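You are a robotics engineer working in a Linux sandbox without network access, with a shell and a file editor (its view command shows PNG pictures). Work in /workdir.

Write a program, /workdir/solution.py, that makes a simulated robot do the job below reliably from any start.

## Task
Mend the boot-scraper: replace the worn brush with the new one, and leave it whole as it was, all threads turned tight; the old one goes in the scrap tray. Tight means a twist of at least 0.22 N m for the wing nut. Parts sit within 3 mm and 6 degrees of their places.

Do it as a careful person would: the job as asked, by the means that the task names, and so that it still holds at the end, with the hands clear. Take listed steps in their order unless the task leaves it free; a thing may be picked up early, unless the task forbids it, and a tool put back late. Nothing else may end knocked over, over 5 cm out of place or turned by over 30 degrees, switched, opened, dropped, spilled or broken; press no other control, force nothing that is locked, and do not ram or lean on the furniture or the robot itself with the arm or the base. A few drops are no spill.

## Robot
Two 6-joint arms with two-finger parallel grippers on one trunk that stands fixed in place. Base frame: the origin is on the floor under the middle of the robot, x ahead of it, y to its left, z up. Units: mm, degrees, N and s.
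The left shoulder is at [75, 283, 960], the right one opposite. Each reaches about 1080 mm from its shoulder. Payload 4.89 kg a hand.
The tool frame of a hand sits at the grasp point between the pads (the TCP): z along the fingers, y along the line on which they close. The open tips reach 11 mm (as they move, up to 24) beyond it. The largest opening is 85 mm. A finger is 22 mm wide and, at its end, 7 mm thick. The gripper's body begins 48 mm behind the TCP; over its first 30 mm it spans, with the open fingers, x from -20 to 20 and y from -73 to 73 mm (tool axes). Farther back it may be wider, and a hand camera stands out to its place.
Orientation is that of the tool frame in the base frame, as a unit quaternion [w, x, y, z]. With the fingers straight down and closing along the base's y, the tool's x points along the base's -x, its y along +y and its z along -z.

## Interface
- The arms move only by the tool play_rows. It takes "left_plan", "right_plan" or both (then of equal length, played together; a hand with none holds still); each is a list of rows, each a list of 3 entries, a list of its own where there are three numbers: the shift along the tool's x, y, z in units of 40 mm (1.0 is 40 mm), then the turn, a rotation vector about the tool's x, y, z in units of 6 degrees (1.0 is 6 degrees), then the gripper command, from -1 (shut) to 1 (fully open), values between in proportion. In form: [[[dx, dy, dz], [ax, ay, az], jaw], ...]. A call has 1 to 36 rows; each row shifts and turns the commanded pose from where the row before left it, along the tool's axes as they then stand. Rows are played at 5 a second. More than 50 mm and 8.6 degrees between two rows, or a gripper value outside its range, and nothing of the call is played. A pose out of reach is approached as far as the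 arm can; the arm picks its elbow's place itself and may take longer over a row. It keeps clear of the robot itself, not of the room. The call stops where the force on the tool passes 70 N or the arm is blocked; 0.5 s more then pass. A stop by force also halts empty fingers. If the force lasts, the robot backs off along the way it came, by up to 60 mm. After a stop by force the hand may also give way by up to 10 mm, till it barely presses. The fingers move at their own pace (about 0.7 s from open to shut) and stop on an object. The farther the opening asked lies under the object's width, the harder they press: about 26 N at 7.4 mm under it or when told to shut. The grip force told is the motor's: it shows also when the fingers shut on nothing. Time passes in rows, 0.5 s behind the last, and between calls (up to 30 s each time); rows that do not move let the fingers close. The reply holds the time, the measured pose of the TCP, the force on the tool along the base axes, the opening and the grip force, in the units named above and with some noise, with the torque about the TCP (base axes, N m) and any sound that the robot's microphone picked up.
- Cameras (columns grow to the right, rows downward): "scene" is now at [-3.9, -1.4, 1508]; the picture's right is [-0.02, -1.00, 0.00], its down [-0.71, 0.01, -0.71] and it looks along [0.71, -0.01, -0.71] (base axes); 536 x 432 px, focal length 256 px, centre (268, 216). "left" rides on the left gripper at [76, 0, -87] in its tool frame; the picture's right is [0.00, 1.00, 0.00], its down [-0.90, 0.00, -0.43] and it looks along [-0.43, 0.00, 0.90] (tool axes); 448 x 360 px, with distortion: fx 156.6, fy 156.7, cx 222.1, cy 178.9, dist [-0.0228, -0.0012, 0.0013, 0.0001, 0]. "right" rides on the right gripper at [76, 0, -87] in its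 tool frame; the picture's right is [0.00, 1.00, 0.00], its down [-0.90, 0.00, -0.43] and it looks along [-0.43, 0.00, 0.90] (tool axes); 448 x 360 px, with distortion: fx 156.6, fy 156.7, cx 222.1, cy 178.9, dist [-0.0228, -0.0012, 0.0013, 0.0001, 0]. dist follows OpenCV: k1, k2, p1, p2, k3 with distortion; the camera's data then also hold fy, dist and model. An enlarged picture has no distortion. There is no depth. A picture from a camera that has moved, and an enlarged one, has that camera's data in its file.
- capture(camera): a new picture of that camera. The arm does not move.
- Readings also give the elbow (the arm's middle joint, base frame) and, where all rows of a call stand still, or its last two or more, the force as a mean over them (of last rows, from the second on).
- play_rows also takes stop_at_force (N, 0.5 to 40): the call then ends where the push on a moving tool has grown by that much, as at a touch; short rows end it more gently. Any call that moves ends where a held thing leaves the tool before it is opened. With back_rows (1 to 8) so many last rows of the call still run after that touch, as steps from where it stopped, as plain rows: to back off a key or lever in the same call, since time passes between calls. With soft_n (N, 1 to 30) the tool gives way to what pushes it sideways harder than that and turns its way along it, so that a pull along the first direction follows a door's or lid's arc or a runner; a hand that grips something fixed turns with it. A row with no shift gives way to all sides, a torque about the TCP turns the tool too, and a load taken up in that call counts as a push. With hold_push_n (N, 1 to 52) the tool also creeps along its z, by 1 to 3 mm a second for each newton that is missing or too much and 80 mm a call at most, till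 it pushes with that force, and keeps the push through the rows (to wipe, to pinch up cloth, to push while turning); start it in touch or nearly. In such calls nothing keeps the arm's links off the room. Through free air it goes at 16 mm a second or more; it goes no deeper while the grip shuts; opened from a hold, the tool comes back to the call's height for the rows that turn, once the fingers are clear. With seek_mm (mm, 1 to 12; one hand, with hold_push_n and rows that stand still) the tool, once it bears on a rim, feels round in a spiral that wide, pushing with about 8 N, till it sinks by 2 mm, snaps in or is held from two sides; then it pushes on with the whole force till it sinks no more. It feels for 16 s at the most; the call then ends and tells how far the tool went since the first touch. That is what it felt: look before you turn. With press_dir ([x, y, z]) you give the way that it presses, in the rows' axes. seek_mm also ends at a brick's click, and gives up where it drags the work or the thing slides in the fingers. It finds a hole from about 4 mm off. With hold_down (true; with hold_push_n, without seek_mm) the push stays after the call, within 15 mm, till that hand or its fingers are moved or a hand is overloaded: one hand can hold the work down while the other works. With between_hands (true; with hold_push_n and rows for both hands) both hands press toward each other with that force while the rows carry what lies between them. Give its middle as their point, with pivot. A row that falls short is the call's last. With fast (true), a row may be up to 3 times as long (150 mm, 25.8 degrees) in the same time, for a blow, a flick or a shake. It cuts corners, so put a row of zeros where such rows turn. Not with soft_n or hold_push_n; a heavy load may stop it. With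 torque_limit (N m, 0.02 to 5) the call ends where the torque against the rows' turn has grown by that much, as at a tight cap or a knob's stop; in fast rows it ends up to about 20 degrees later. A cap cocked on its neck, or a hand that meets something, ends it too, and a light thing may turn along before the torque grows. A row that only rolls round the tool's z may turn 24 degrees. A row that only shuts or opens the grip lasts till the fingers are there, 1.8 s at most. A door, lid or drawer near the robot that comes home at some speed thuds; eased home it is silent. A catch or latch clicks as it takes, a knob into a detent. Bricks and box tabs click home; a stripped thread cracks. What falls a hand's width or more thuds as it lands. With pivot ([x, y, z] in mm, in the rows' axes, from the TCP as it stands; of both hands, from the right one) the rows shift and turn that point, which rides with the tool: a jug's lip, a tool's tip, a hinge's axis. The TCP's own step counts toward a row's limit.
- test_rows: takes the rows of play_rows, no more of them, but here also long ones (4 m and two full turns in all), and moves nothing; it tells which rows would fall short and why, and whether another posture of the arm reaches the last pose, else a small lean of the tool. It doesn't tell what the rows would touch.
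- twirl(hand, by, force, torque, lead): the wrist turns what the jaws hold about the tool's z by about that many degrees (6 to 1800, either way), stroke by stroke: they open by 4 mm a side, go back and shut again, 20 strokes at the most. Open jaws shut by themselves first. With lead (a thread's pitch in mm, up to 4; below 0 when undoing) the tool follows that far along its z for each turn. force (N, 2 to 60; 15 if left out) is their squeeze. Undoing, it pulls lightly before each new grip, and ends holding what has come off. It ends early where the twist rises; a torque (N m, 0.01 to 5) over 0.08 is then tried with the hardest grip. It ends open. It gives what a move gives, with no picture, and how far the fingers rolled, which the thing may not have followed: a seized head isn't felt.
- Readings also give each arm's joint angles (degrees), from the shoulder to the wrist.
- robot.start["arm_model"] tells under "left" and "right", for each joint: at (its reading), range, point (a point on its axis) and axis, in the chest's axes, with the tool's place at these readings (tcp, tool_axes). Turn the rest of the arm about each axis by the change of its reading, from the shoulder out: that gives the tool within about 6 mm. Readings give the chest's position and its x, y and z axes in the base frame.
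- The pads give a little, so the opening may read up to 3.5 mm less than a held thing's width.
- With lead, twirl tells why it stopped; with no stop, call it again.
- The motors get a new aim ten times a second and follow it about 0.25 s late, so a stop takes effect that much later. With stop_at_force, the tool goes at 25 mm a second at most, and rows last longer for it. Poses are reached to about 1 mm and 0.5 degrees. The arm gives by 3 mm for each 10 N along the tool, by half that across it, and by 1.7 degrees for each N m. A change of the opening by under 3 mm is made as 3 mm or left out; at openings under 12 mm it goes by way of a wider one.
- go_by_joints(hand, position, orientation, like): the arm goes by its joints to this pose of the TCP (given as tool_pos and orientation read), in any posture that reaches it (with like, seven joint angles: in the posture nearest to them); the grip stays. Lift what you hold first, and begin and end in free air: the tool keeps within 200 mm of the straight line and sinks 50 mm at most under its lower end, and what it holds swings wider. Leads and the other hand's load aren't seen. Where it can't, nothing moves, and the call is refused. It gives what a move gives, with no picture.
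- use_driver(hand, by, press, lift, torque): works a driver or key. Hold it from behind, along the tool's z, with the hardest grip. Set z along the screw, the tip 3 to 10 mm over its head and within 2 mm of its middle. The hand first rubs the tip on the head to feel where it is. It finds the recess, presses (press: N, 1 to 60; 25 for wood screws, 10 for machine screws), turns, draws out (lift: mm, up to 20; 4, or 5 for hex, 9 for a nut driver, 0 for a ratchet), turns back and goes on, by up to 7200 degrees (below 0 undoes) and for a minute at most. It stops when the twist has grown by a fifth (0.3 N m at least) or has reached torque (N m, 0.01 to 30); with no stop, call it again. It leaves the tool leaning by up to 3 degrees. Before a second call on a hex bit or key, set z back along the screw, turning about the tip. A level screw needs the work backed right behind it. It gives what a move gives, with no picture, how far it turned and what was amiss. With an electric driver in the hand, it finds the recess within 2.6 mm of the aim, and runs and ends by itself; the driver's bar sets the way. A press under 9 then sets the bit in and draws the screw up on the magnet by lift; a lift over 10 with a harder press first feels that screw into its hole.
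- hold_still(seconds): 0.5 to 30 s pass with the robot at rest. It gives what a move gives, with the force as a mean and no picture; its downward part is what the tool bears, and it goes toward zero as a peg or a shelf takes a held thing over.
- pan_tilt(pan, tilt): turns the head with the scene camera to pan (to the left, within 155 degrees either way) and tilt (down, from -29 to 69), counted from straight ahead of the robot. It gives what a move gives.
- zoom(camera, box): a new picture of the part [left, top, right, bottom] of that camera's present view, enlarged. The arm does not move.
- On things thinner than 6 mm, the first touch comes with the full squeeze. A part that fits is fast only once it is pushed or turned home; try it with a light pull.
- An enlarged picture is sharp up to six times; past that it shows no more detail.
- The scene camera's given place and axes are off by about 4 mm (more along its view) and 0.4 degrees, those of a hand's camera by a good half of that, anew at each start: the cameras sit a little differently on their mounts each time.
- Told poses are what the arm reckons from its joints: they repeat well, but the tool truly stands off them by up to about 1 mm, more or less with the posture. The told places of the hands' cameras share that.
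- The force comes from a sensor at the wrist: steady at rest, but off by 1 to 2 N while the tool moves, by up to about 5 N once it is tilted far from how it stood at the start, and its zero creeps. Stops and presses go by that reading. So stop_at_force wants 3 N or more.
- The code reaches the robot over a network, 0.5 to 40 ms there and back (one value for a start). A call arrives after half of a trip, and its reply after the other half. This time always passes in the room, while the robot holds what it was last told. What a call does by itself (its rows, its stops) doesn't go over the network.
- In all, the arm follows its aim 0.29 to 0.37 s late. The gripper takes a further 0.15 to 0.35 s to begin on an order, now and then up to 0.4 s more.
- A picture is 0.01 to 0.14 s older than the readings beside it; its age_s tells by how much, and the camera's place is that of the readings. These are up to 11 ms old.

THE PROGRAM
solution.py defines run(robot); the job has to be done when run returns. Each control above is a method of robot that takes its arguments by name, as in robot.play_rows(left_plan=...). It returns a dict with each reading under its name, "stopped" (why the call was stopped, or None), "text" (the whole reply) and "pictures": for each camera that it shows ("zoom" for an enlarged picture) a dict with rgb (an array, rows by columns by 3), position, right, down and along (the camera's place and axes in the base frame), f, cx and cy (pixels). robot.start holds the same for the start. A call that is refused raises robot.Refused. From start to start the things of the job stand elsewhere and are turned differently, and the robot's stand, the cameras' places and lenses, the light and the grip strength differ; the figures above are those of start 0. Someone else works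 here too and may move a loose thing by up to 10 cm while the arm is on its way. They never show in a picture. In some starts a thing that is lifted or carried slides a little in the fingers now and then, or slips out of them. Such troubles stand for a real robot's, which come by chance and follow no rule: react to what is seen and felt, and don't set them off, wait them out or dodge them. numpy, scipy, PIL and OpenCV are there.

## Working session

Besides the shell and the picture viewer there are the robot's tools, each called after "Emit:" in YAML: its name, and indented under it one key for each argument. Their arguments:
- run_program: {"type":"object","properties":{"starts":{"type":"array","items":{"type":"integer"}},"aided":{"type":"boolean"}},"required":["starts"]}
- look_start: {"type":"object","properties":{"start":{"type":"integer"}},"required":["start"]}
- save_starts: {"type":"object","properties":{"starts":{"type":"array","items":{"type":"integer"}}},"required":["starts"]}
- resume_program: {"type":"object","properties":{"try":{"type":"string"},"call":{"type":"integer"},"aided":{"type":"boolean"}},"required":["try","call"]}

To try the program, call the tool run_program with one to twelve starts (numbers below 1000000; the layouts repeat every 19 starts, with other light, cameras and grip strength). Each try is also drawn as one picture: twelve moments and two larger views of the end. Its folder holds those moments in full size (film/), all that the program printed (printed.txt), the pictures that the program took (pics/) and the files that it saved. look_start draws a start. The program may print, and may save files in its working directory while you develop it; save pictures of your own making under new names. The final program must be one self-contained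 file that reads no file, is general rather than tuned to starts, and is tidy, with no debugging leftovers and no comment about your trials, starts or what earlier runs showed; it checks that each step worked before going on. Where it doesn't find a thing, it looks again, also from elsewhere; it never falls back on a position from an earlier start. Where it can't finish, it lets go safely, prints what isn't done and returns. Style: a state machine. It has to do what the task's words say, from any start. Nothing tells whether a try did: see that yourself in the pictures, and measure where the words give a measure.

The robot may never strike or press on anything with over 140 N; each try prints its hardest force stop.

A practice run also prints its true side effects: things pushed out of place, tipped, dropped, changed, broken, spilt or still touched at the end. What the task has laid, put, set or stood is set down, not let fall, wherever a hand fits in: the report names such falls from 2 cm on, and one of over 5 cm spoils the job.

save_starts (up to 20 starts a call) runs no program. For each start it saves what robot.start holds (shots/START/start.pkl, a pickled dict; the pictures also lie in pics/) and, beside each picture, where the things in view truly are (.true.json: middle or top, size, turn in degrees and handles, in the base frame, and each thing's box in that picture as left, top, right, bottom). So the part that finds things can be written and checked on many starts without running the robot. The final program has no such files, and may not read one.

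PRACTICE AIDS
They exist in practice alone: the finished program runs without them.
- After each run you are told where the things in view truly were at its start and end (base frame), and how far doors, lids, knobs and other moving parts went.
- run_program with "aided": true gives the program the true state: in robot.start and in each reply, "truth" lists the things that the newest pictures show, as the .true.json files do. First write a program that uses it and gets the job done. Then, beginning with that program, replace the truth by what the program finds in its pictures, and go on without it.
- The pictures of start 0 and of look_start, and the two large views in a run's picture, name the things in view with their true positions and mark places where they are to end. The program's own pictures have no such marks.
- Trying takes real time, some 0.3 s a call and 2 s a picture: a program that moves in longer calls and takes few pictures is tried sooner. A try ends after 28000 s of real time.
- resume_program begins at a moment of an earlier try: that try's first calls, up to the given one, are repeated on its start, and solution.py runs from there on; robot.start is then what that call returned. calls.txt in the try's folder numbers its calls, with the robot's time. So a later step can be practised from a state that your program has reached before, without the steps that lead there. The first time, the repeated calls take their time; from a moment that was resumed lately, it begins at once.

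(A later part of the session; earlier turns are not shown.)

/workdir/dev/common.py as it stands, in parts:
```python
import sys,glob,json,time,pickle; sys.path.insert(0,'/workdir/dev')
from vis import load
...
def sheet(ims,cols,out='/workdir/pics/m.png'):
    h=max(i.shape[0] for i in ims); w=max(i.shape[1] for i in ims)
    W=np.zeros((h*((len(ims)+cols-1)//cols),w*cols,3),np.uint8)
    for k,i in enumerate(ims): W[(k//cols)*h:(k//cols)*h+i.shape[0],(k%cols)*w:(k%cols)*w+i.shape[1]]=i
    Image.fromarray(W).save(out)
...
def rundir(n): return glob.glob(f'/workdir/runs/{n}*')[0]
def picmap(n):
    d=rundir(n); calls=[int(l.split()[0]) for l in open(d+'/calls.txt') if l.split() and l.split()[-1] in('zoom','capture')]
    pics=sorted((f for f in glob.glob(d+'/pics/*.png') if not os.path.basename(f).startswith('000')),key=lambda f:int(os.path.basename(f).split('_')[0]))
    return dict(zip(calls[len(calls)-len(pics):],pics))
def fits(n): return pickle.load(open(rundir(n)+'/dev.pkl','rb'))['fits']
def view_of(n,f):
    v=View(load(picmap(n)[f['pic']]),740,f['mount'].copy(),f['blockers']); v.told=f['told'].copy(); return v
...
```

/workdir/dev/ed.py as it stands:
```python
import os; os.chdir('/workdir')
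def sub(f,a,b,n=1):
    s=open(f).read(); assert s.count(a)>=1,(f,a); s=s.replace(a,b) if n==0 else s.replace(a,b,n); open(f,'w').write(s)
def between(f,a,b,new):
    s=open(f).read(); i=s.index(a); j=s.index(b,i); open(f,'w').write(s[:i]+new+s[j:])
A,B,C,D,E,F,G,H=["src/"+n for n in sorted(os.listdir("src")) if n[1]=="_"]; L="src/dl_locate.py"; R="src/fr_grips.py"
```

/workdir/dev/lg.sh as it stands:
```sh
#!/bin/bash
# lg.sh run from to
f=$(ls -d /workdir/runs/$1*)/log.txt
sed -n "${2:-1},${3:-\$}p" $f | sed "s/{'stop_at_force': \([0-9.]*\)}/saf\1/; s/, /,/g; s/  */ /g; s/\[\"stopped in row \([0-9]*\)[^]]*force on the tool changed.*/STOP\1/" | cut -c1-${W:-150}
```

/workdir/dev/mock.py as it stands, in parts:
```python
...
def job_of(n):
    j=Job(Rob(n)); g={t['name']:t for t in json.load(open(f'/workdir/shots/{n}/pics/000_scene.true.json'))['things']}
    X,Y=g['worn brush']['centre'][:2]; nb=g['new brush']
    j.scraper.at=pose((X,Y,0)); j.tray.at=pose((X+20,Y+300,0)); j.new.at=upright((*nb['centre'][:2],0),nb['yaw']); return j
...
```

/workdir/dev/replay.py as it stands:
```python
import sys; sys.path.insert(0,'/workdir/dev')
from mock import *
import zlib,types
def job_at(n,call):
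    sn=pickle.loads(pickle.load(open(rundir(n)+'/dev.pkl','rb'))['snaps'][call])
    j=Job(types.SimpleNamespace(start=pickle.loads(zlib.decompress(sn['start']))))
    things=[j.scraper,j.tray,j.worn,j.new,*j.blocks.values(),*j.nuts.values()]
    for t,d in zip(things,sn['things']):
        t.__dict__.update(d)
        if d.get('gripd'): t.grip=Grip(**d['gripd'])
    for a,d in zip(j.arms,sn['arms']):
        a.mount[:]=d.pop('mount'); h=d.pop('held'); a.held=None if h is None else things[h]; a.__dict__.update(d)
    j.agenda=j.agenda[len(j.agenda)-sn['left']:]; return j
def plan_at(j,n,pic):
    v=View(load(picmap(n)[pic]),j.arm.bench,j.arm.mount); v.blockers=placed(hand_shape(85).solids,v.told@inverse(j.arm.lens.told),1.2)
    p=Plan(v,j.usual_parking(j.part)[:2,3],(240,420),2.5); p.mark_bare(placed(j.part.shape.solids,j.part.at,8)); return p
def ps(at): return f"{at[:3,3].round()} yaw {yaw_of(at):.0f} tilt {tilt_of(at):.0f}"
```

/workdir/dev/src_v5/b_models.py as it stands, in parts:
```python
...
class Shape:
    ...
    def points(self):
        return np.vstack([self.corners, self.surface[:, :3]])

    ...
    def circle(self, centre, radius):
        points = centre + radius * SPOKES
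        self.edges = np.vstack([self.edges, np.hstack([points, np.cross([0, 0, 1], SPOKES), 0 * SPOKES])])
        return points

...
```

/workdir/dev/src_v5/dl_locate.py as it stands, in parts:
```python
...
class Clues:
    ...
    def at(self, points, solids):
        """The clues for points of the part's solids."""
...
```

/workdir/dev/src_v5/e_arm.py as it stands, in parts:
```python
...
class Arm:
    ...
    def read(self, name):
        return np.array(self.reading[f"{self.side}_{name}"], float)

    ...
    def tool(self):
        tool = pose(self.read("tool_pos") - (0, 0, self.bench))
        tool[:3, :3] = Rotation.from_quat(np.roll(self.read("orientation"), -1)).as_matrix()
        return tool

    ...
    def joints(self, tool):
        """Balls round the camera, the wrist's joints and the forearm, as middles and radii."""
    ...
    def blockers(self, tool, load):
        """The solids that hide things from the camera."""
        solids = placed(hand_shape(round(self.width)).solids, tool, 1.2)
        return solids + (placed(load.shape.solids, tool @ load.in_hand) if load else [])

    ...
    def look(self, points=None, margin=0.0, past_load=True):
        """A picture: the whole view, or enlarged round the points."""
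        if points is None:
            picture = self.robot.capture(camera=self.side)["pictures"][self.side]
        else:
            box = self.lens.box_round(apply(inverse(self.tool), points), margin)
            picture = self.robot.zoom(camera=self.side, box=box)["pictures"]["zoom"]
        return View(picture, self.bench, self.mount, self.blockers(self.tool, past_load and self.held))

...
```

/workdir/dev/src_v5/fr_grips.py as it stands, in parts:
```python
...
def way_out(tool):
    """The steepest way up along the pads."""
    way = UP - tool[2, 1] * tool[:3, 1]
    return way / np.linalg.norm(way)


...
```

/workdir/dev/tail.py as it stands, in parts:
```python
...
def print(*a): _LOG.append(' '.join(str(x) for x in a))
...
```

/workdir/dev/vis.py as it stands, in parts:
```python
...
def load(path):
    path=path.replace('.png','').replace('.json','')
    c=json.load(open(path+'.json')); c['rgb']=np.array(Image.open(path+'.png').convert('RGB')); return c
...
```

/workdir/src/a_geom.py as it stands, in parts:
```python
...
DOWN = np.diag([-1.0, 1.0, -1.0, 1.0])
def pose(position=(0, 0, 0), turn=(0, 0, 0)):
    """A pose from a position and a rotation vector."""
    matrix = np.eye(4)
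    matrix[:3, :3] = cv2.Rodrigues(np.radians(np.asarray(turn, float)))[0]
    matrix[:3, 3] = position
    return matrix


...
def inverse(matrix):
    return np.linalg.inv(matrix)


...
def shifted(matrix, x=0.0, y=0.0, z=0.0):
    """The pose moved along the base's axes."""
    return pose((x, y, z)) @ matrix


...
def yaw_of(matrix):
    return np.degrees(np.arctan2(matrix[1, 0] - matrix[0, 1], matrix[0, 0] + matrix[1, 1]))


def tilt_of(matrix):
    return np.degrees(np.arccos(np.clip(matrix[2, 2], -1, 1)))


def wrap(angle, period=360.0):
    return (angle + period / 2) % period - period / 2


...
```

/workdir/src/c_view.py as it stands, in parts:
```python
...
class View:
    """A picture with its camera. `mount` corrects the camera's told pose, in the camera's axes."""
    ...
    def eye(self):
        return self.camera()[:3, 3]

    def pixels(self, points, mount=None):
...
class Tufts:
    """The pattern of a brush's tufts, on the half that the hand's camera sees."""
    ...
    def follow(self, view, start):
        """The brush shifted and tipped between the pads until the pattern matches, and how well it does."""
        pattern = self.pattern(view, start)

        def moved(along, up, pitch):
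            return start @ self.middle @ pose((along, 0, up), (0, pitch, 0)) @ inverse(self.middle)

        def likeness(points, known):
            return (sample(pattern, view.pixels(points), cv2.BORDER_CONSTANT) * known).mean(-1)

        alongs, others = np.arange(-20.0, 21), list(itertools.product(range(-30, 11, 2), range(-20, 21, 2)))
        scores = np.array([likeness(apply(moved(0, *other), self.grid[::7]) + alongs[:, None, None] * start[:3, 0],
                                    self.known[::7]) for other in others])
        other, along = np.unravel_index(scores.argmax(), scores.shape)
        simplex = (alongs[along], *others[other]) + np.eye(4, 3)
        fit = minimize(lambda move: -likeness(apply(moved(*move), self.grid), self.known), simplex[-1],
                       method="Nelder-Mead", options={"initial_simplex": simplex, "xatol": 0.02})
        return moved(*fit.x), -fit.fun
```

View /workdir/pics/m2.png

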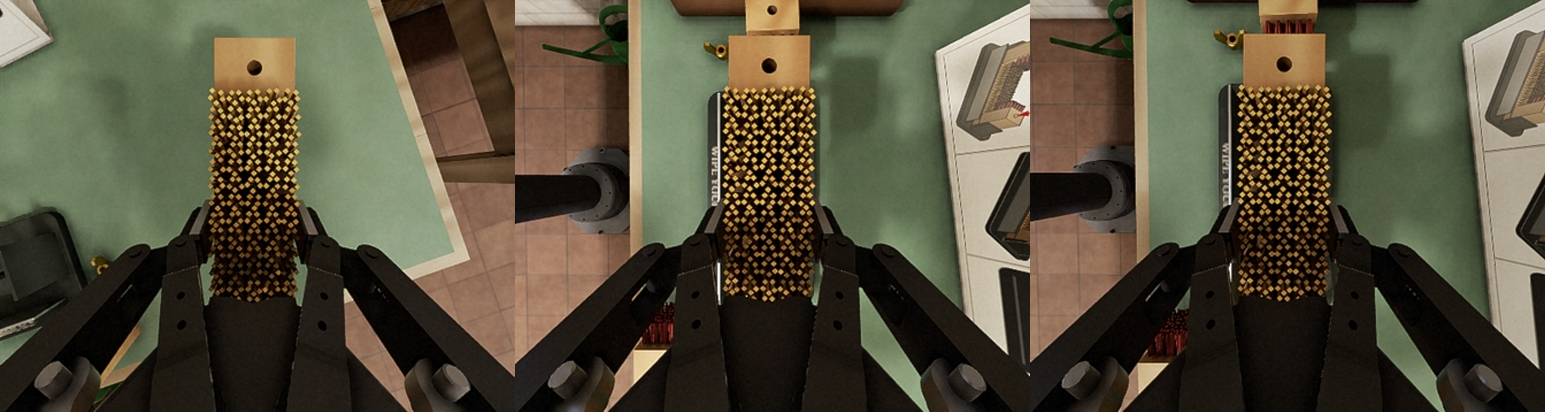

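```bash
cd /workdir && cat > /tmp/e.py <<'EOF'
import sys; sys.path.insert(0,'/workdir/dev')
from ed import *
between(C,'        def moved(along, up, pitch):','        def likeness(points','''        def moved(along, across, up, pitch):
            return start @ self.middle @ pose((along, across, up), (0, pitch, 0)) @ inverse(self.middle)

''')
sub(C,'''alongs, others = np.arange(-20.0, 21), list(itertools.product(range(-30, 11, 2), range(-20, 21, 2)))''',
'''alongs = np.arange(-20.0, 21)
        others = list(itertools.product((-1.2, 0, 1.2), range(-30, 11, 2), range(-20, 21, 2)))''')
sub(C,'np.eye(4, 3)','np.eye(5, 4)')
EOF
python3 /tmp/e.py; cat > dev/t24.py <<'EOF'
import sys; sys.path.insert(0,'/workdir/dev')
from common import *
import re
def one(n):
    L=open(rundir(n)+'/log.txt').read().split('\n'); F=fits(n); T=None; last=None; out=[]
    for l in L:
        m=re.match(r'FIT pic(\d+) (gold|dark) q',l)
        if m: last=[f for f in F if f['pic']==int(m[1])][-1]; T=None
        m=re.match(r'FIT tufts pic(\d+) q([\d.]+)',l)
        if m:
            if T is None:
                T=Tufts(view_of(n,last),last['at']); ref=inverse(last['told'])@last['at']; dz=last['told'][2,3]-load(picmap(n)[last['pic']])['position'][2]; out.append('\n'+n+' '+last['name'])
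            v=View(load(picmap(n)[int(m[1])]),-dz,last['mount'].copy()); st=v.told@ref
            t=time.process_time(); at,q=T.follow(v,st); dl=inverse(st)@at
            out.append(f"{m[2]}>{q:.2f}({dl[1,3]:.1f})")
    return ' '.join(out)
if __name__=='__main__':
    import multiprocessing as mp
    with mp.Pool(2) as p: print(*p.map(one,[n for n in sorted(os.listdir('/workdir/runs')) if n>=sys.argv[1]]))
EOF
OMP_NUM_THREADS=1 timeout 570 python3 dev/t24.py 022
```

```text
022_start22 dark 0.97>0.97(-0.1) 0.91>0.94(-0.0) 0.92>0.92(-0.0) 
022_start22 dark 0.94>0.95(0.1) 0.94>0.94(0.1) 
022_start22 gold 0.96>0.98(0.1) 0.41>0.92(0.2) 0.34>0.91(0.1) 
022_start22 gold 0.94>0.97(0.1) 0.45>0.92(0.1) 0.54>0.92(0.1) 0.39>0.91(0.0) 
022_start22 gold 0.97>0.98(0.0) 0.81>0.96(0.0) 0.78>0.96(0.0) 0.78>0.95(0.0) 0.92>0.95(0.0) 0.87>0.95(0.0) 
022_start23 dark 0.94>0.95(-0.0) 0.89>0.90(0.0) 0.86>0.87(-0.0) 0.61>0.71(0.5) 
022_start23 dark 0.93>0.93(-0.0) 0.96>0.96(0.0) 
022_start23 gold 0.93>0.94(-0.0) 
022_start23 gold 0.88>0.91(-0.1) 0.75>0.90(-0.1) 0.86>0.92(-0.1) 0.78>0.90(-0.1) 0.82>0.92(-0.1) 0.80>0.92(-0.0) 
022_start24 dark 0.91>0.91(-0.0) 
022_start24 dark 0.86>0.93(-0.0) 0.78>0.86(-0.1) 0.74>0.84(-0.1) 0.59>0.79(0.1) 0.62>0.81(0.1) 
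022_start24 gold 0.92>0.93(0.1) 0.88>0.92(0.0) 0.73>0.92(0.0) 0.89>0.92(0.0) 0.91>0.92(0.0) 0.82>0.91(0.1) 
022_start25 dark 0.91>0.91(0.0) 0.81>0.81(-0.0) 0.79>0.79(0.0) 
022_start25 dark 0.81>0.83(-0.1) 0.80>0.81(-0.2) 
022_start25 gold 0.93>0.93(-0.0) 
022_start25 gold 0.93>0.97(-0.0) 0.92>0.92(-0.1) 0.88>0.90(-0.1) 0.88>0.90(-0.1) 
022_start25 gold 0.93>0.96(-0.0) 0.83>0.94(-0.0) 0.81>0.94(-0.0) 0.80>0.92(0.0) 0.85>0.93(0.0) 0.93>0.95(-0.0) 0.89>0.95(-0.0) 0.85>0.96(-0.0) 0.89>0.95(0.0) 
022_start26 dark 0.90>0.91(-0.0) 0.85>0.85(0.0) 0.81>0.81(-0.0) 
022_start26 dark 0.89>0.89(-0.0) 0.88>0.88(-0.0) 
022_start26 gold 0.93>0.94(-0.0) 
022_start26 gold 0.90>0.90(0.1) 0.78>0.94(-0.0) 0.86>0.94(-0.0) 0.81>0.94(-0.0) 0.81>0.94(-0.0) 0.79>0.92(-0.0) 
022_start27 dark 0.96>0.97(-0.0) 0.93>0.93(-0.0) 0.93>0.93(-0.0) 
022_start27 dark 0.83>0.83(0.0) 0.78>0.84(0.1) 
022_start27 gold 0.94>0.96(0.0) 
022_start27 gold 0.95>0.96(-0.0) 0.91>0.92(0.1) 0.83>0.92(0.1) 0.89>0.92(0.1) 0.92>0.92(0.1) 0.90>0.92(0.1)
```

```bash
cd /workdir && cat > /tmp/r.py <<'EOF'
import sys; sys.path.insert(0,'/workdir/dev')
from replay import *
import re
for n in ('022_start22','022_start24'):
    j=job_at(n,0); pm=picmap(n); L=open(rundir(n)+'/log.txt').read().split('\n'); last=None; R={}
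    for l in L:
        m=re.match(r'  #(\d+) t\S+ ([lr]) n\d+ (\{.*\})? ?p\[(.*?)\]',l)
        if m: last=m
        m=re.match(r'FIT (?:tufts )?pic(\d+)',l)
        if m and last and int(m[1])==int(last[1])+1:
            arm=j.arms[last[2]=='r']; v=View(load(pm[int(m[1])]),0); tool=v.told@inverse(arm.lens.told)
            R[int(m[1])]=(bool(last[3]),tool[:3,3]-np.array(eval(last[4])))
    for g in (False,True):
        A=np.array([d for k,(f,d) in R.items() if f==g]); print(n,'feel' if g else 'move',len(A),'rms',np.sqrt((A**2).mean(0)),'max',np.abs(A).max(0))
    if n[-2:]=='22': print({k:R[k][1] for k in (508,510,516,519,571,574,577)})
print(open(pm[int(m[1]) if m else list(pm)[5]].replace('.png','.json')).read()[:600])
EOF
OMP_NUM_THREADS=1 python3 /tmp/r.py; head -30 runs/022_start22/calls.txt
```

```text
022_start22 move 67 rms [0.88 0.93 0.26] max [1.65 2.02 0.66]
022_start22 feel 47 rms [0.9  0.74 0.21] max [1.66 2.11 0.46]
{508: array([-1.58, -1.43, -0.46]), 510: array([-1.29, -1.4 , -0.29]), 516: array([ 0.66, -1.3 , -0.26]), 519: array([ 0.51, -1.56, -0.56]), 571: array([ 0.72, -1.7 , -0.13]), 574: array([ 0.84, -1.72, -0.25]), 577: array([ 0.55, -1.64, -0.15])}
022_start24 move 86 rms [0.35 0.59 0.43] max [0.96 1.23 1.03]
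022_start24 feel 38 rms [0.44 0.38 0.31] max [1.13 0.96 0.63]
{"position": [738.6, 83.2, 985.2], "right": [1.0, 0.0006, 0.0056], "down": [-0.0018, -0.901, 0.4339], "along": [0.0053, -0.4339, -0.901], "f": 776.6, "cx": 226.9, "cy": 208.9, "age_s": 0.029}
1 2.3 s play_rows
2 4.2 s play_rows
3 4.2 s capture
4 4.3 s zoom
5 9.4 s play_rows
6 9.4 s capture
7 13.0 s play_rows
8 13.1 s zoom
9 16.4 s play_rows
10 16.4 s zoom
11 19.8 s play_rows
12 19.9 s zoom
13 21.2 s play_rows
14 21.2 s zoom
15 22.6 s play_rows
16 24.1 s play_rows
17 25.4 s play_rows
18 29.5 s play_rows
19 30.6 s play_rows
20 31.8 s play_rows
21 35.1 s play_rows
22 35.1 s capture
23 36.6 s play_rows
24 36.6 s zoom
25 38.4 s play_rows
26 38.4 s capture
27 40.0 s play_rows
28 41.6 s play_rows
29 41.6 s zoom
30 41.7 s zoom
```

```bash
cd /workdir && cat > /tmp/r.py <<'EOF'
import sys; sys.path.insert(0,'/workdir/dev')
from replay import *
import re
for n in ('022_start22','022_start24','022_start25','022_start26'):
    j=job_at(n,0); pm=picmap(n); L=open(rundir(n)+'/log.txt').read().split('\n'); R={'l':[],'r':[]}
    for l in L:
        m=re.match(r'  #(\d+) t\S+ ([lr]) n\d+ (\{.*\})? ?p\[(.*?)\] y(\S+) l(\S+)',l)
        if m and int(m[1])+1 in pm:
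            d=json.load(open(pm[int(m[1])+1].replace('.png','.json')))
            if d['position'][2]>1400: continue
            arm=j.arms[m[2]=='r']; d['rgb']=np.zeros((4,4,3)); v=View(d,0); tool=v.told@inverse(arm.lens.told)
            R[m[2]].append((tool,tool[:3,3]-np.array(eval(m[4])),wrap(yaw_of(tool@DOWN)-float(m[5])),tilt_of(tool@DOWN)-float(m[6]),bool(m[3])))
    for h,rs in R.items():
        A=np.vstack([np.hstack([np.eye(3),t[:3,:3]]) for t,*_ in rs]); y=np.concatenate([r[1] for r in rs]); x=np.linalg.lstsq(np.vstack([A,.01*np.eye(6)]),np.r_[y,np.zeros(6)],rcond=None)[0]
        res=(y-A@x).reshape(-1,3); fe=np.array([r[4] for r in rs])
        print(n,h,len(rs),'b',x[:3],'t',x[3:],'resid move',res[~fe].std(0),'feel',res[fe].std(0),'dyaw %.2f+-%.2f'%(np.mean([r[2] for r in rs]),np.std([r[2] for r in rs])),'lens',j.arms[h=='r'].lens.told[:3,3])
EOF
OMP_NUM_THREADS=1 python3 /tmp/r.py
```

```text
022_start22 l 74 b [-0.08 -0.35  1.07] t [-0.23  0.28  1.  ] resid move [0.14 0.13 0.2 ] feel [0.13 0.16 0.18] dyaw 0.04+-0.04 lens [ 75.88  -0.18 -87.75]
022_start22 r 115 b [-0.37 -0.77 -0.7 ] t [-0.57  1.04 -0.7 ] resid move [0.14 0.16 0.19] feel [0.12 0.14 0.18] dyaw -0.01+-0.05 lens [ 76.13  -0.83 -86.25]
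022_start24 l 131 b [0.21 0.19 5.12] t [0.38 0.   5.49] resid move [0.15 0.17 0.22] feel [0.12 0.19 0.14] dyaw -0.06+-0.04 lens [ 75.5  -0.1 -87.8]
022_start24 r 62 b [ 0.43  0.45 -3.69] t [ 0.54 -0.24 -3.78] resid move [0.2  0.17 0.16] feel [0.17 0.19 0.19] dyaw 0.01+-0.05 lens [ 75.3   0.1 -86.3]
022_start25 l 58 b [-0.2   0.14 -0.33] t [-0.24 -0.19 -0.53] resid move [0.17 0.14 0.17] feel [0.11 0.14 0.15] dyaw -0.00+-0.06 lens [ 75.8   0.2 -87.5]
022_start25 r 155 b [-0.34  0.5   0.65] t [-0.32 -0.22  0.81] resid move [0.15 0.14 0.14] feel [0.15 0.15 0.17] dyaw -0.01+-0.04 lens [ 75.97   0.3  -86.45]
022_start26 l 90 b [ 0.01 -0.27 -0.02] t [-0.01  0.5   0.06] resid move [0.15 0.14 0.14] feel [0.14 0.15 0.21] dyaw -0.04+-0.04 lens [ 75.7  -0.4 -87.7]
022_start26 r 119 b [ 0.16 -0.64 -3.88] t [ 0.14  0.75 -3.76] resid move [0.14 0.13 0.15] feel [0.14 0.13 0.15] dyaw 0.03+-0.04 lens [ 75.43  -0.6  -86.55]
```

```bash
cd /workdir && cat > /tmp/e.py <<'EOF'
import sys; sys.path.insert(0,'/workdir/dev')
from ed import *
sub(E,'''        return View(picture, self.bench, self.mount, self.blockers(self.tool, past_load and self.held))''',
'''        view = View(picture, self.bench, self.mount, self.blockers(self.tool, past_load and self.held))
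        view.told[:3, 3] += (self.tool - view.told @ inverse(self.lens.told))[:3, 3]
        return view''')
sub(E,'''"""A picture: the whole view, or enlarged round the points."""''','''"""A picture: the whole view, or enlarged round the points. Its camera is placed by the tool's reading."""''')
sub(C,'''alongs = np.arange(-20.0, 21)
        others = list(itertools.product((-1.2, 0, 1.2), range(-30, 11, 2), range(-20, 21, 2)))''','''alongs, others = np.arange(-20.0, 21), list(itertools.product([0], range(-30, 11, 2), range(-20, 21, 2)))''')
EOF
python3 /tmp/e.py; cat > /tmp/r.py <<'EOF'
import sys; sys.path.insert(0,'/workdir/dev')
from replay import *
j=job_at('022_start26',452); p=j.part; arm=j.arm
tool=p.parking@inverse(p.in_hand); print(ps(p.parking),tool[:3,:], 'shoulder',arm.shoulder)
for t in (tool,shifted(tool,*70*way_out(tool))):
    print(way_out(tool)); print([(m.round().tolist(),r) for m,r in arm.joints(t)])
EOF
python3 /tmp/r.py; grep -n "forearm" runs/022_start26/log.txt | cut -c1-420; python3 -c "
from PIL import Image
a=Image.open('/workdir/runs/022_start26/film/07_785s.png'); print(a.size)"
```

```text
[666. 428.  17.] yaw -174 tilt 25 [[ -1.     0.     0.   665.09]
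 [ -0.     0.42  -0.91 430.05]
 [ -0.    -0.91  -0.42  41.12]] shoulder [ 60.  420.  959.9]
[0.   0.91 0.42]
[([589.0, 516.0, 81.0], 36.0), ([665.0, 575.0, 109.0], 46.0), ([665.0, 649.0, 143.0], 55.0), ([610.0, 614.0, 219.0], 55.0), ([538.0, 727.0, 219.0], 55.0), ([478.0, 688.0, 219.0], 55.0), ([418.0, 650.0, 219.0], 55.0), ([359.0, 612.0, 219.0], 55.0)]
[0.   0.91 0.42]
[([589.0, 580.0, 111.0], 36.0), ([665.0, 639.0, 138.0], 46.0), ([665.0, 713.0, 173.0], 55.0), ([617.0, 676.0, 252.0], 55.0), ([535.0, 782.0, 252.0], 55.0), ([476.0, 737.0, 248.0], 55.0), ([417.0, 692.0, 244.0], 55.0), ([357.0, 647.0, 240.0], 55.0)]
569:  #460 t825.9 l n7  p[663.2, 493.9, 813.2] y0.0 l65.0 F[0.3, 1.3, 4.7] T[0.51, -0.06, 0.01] w54.5 ['the left forearm leant on something, up to 39 N', 'stopped in row 6 (left hand): the arm was blocked (forearm on something outside); the commanded pose is now the measured one']
570:set_right: the left arm was stopped: stopped in row 6 (left hand): the arm was blocked (forearm on something outside); the commanded pose is now the measured one
(640, 400)
```

View /workdir/runs/022_start26/film/07_785s.png

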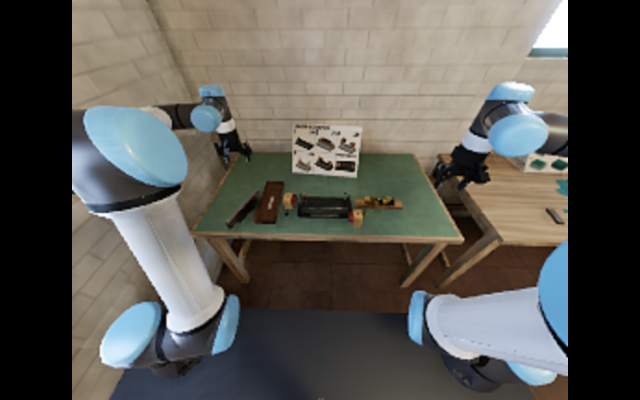

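```bash
cd /workdir && cat > /tmp/r.py <<'EOF'
import sys; sys.path.insert(0,'/workdir/dev')
from mock import *
ims=[]
for n in range(19):
    j=job_of(n); v=View(j.robot.start['pictures']['scene'],740); im=v.rgb.astype(np.uint8).copy(); Y=j.scraper.at[1,3]
    for dy in (830,-830):
        P=v.pixels(np.array([(x,Y+dy,-740) for x in np.linspace(500,1500,30)]))
        for p in P: cv2.circle(im,(int(p[0]),int(p[1])),1,(255,0,255),-1)
    cv2.putText(im,f"{n} {j.scraper.at[:2,3]}",(200,420),0,.6,(255,255,0),1,cv2.LINE_AA); ims.append(cv2.resize(im,None,fx=.72,fy=.72,interpolation=cv2.INTER_AREA))
sheet(ims,5)
EOF
python3 /tmp/r.py
```

```text
(no output)
```

View /workdir/pics/m.png

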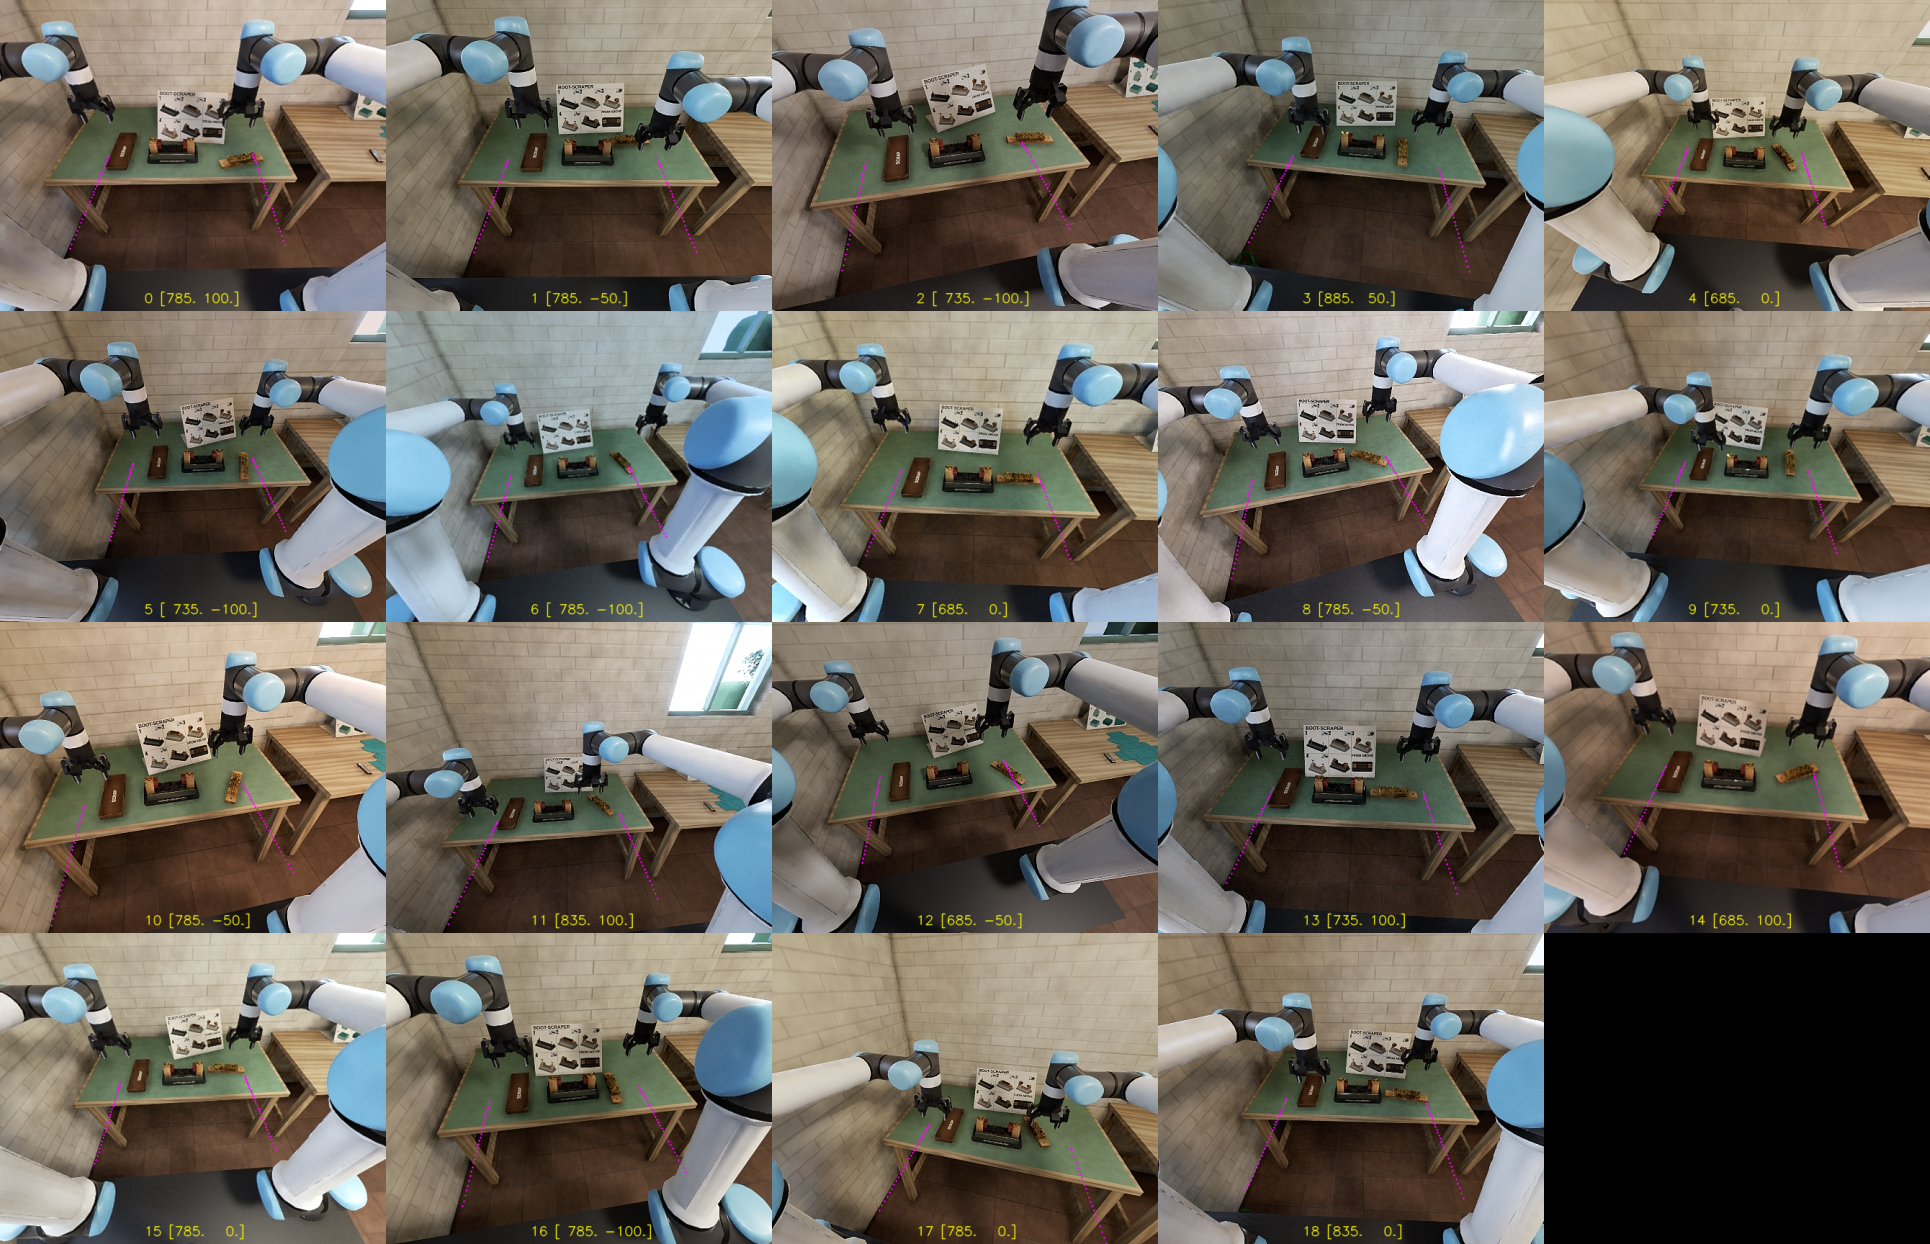

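```bash
cd /workdir && for r in "022_start25|did not get the right side" "022_start25|did not get the right wing" "022_start26|met something beside the new"; do run=${r%%|*}; n=$(grep -n "${r##*|}" runs/$run/log.txt | head -1 | cut -d: -f1); W=135 dev/lg.sh $run $((n-7)) $((n)); W=135 dev/lg.sh $run $n $((n+30)) | grep "^FIT" | head -1; echo; done
```

```text
 #571 t984.4 r n2 p[767.8,-285.6,867.4] y38.5 l0.1 F[-0.6,-0.2,-0.3] T[0.02,-0.05,0.0] w85.2 
FIT pic572 block q0.92 [ 768.12 -285.58 -0. ] yaw 38.3 tilt 0.0 | T side brush [778.0,-279.0] z0.0 y38.0 t0
 #573 t985.5 r n2 p[767.9,-285.6,867.4] y37.9 l0.1 F[-0.5,-0.4,-0.3] T[0.06,-0.05,0.0] w85.2 
 #574 t986.8 r n1 p[767.9,-285.6,867.4] y37.9 l0.1 F[-0.6,-0.3,-0.5] T[0.05,-0.07,-0.01] w70.4 
 #575 t988.0 r n3 p[768.1,-285.7,839.3] y38.5 l0.1 F[0.2,-0.1,0.3] T[0.02,0.06,0.01] w70.4 
 #576 t990.5 r n9 saf10.0 p[768.0,-285.7,797.1] y38.5 l0.1 F[-0.2,-0.4,-1.0] T[0.06,-0.01,0.02] w70.4 
 #577 t992.4 r n1 p[768.0,-285.7,797.0] y38.5 l0.1 F[-0.2,-0.3,-1.2] T[0.04,0.01,0.0] w0.0 
pick_up: the fingers did not get the right side brush
FIT pic590 block q0.84 [ 848.08 -309.42 0.39] yaw 41.0 tilt 0.2 | T side brush [858.0,-302.0] z0.0 y41.0 t0 mount [-2.21 -0.77 -4.03 -0

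STATE take_anyhow call 872 t1531.2 right wing nut>seat cpu 84
 #873 t1534.9 r n4 p[756.9,-297.9,911.1] y-0.2 l0.2 F[-0.6,0.2,-0.6] T[0.0,-0.04,-0.02] w85.2 
 #875 t1538.0 r n1 p[756.9,-297.8,911.0] y-0.2 l0.3 F[-0.5,0.0,-0.4] T[0.05,-0.04,-0.02] w52.4 
 #876 t1541.2 r n13 p[659.4,-317.3,889.1] y74.5 l12.2 F[1.3,-0.3,0.1] T[0.05,0.2,0.04] w52.4 
 #877 t1542.5 r n3 p[659.5,-317.4,833.3] y74.5 l12.2 F[1.0,0.2,0.9] T[-0.06,0.14,0.03] w52.4 
 #878 t1546.0 r n14 saf10.0 p[659.9,-316.9,763.4] y74.5 l12.2 F[1.4,0.1,0.6] T[-0.04,0.21,0.05] w52.4 
 #879 t1547.7 r n1 p[660.3,-316.2,765.8] y74.8 l12.2 F[1.2,-0.8,6.9] T[0.04,0.05,0.03] w15.6 
take_anyhow: the fingers did not get the right wing nut
FIT pic891 nut q0.77 [ 665.27 -288.68 0.44] yaw 89.5 tilt 0.4 | T wing nut [667.0,-289.0] z0.0 y-90.0 t0 mount [-2.21 -0.77 -4.03 -0.01

FIT pic583 stud q0.68 [685.73 102.71 106.5 ] yaw 0.1 tilt 0.0 
 #584 t1062.9 r n13 p[666.4,-404.0,894.6] y-19.0 l0.1 F[-0.1,0.1,-0.3] T[0.0,-0.02,-0.03] w85.2 
FIT pic585 gold q0.76 [ 666.25 -403.53 -0. ] yaw -19.2 tilt 0.0 | T new brush [666.0,-403.0] z0.0 y-19.0 t0
 #586 t1064.1 r n2 p[666.5,-403.7,894.6] y-19.1 l0.1 F[0.0,0.1,-0.2] T[0.0,0.0,-0.04] w85.2 
 #587 t1065.3 r n1 p[666.5,-403.7,894.6] y-19.1 l0.1 F[0.0,0.1,-0.4] T[0.0,-0.01,-0.04] w66.5 
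 #588 t1067.0 r n5 p[667.3,-404.0,812.3] y-19.1 l0.1 F[-0.1,-0.6,0.4] T[0.11,-0.03,-0.03] w66.5 
 #589 t1068.8 r n10 saf10.0 p[667.5,-403.5,798.5] y-19.0 l0.7 F[-0.4,-0.8,1.3] T[0.07,0.0,-0.03] w66.5 STOP6
pick_up: the fingers met something beside the new brush
FIT pic601 gold q0.59 [ 627. -344.26 0.31] yaw 161.1 tilt 0.2 | T new brush [627.0,-343.0] z0.0 y-19.0 t0 mount [ 0.35 -1.34 1.09 0.02 
```

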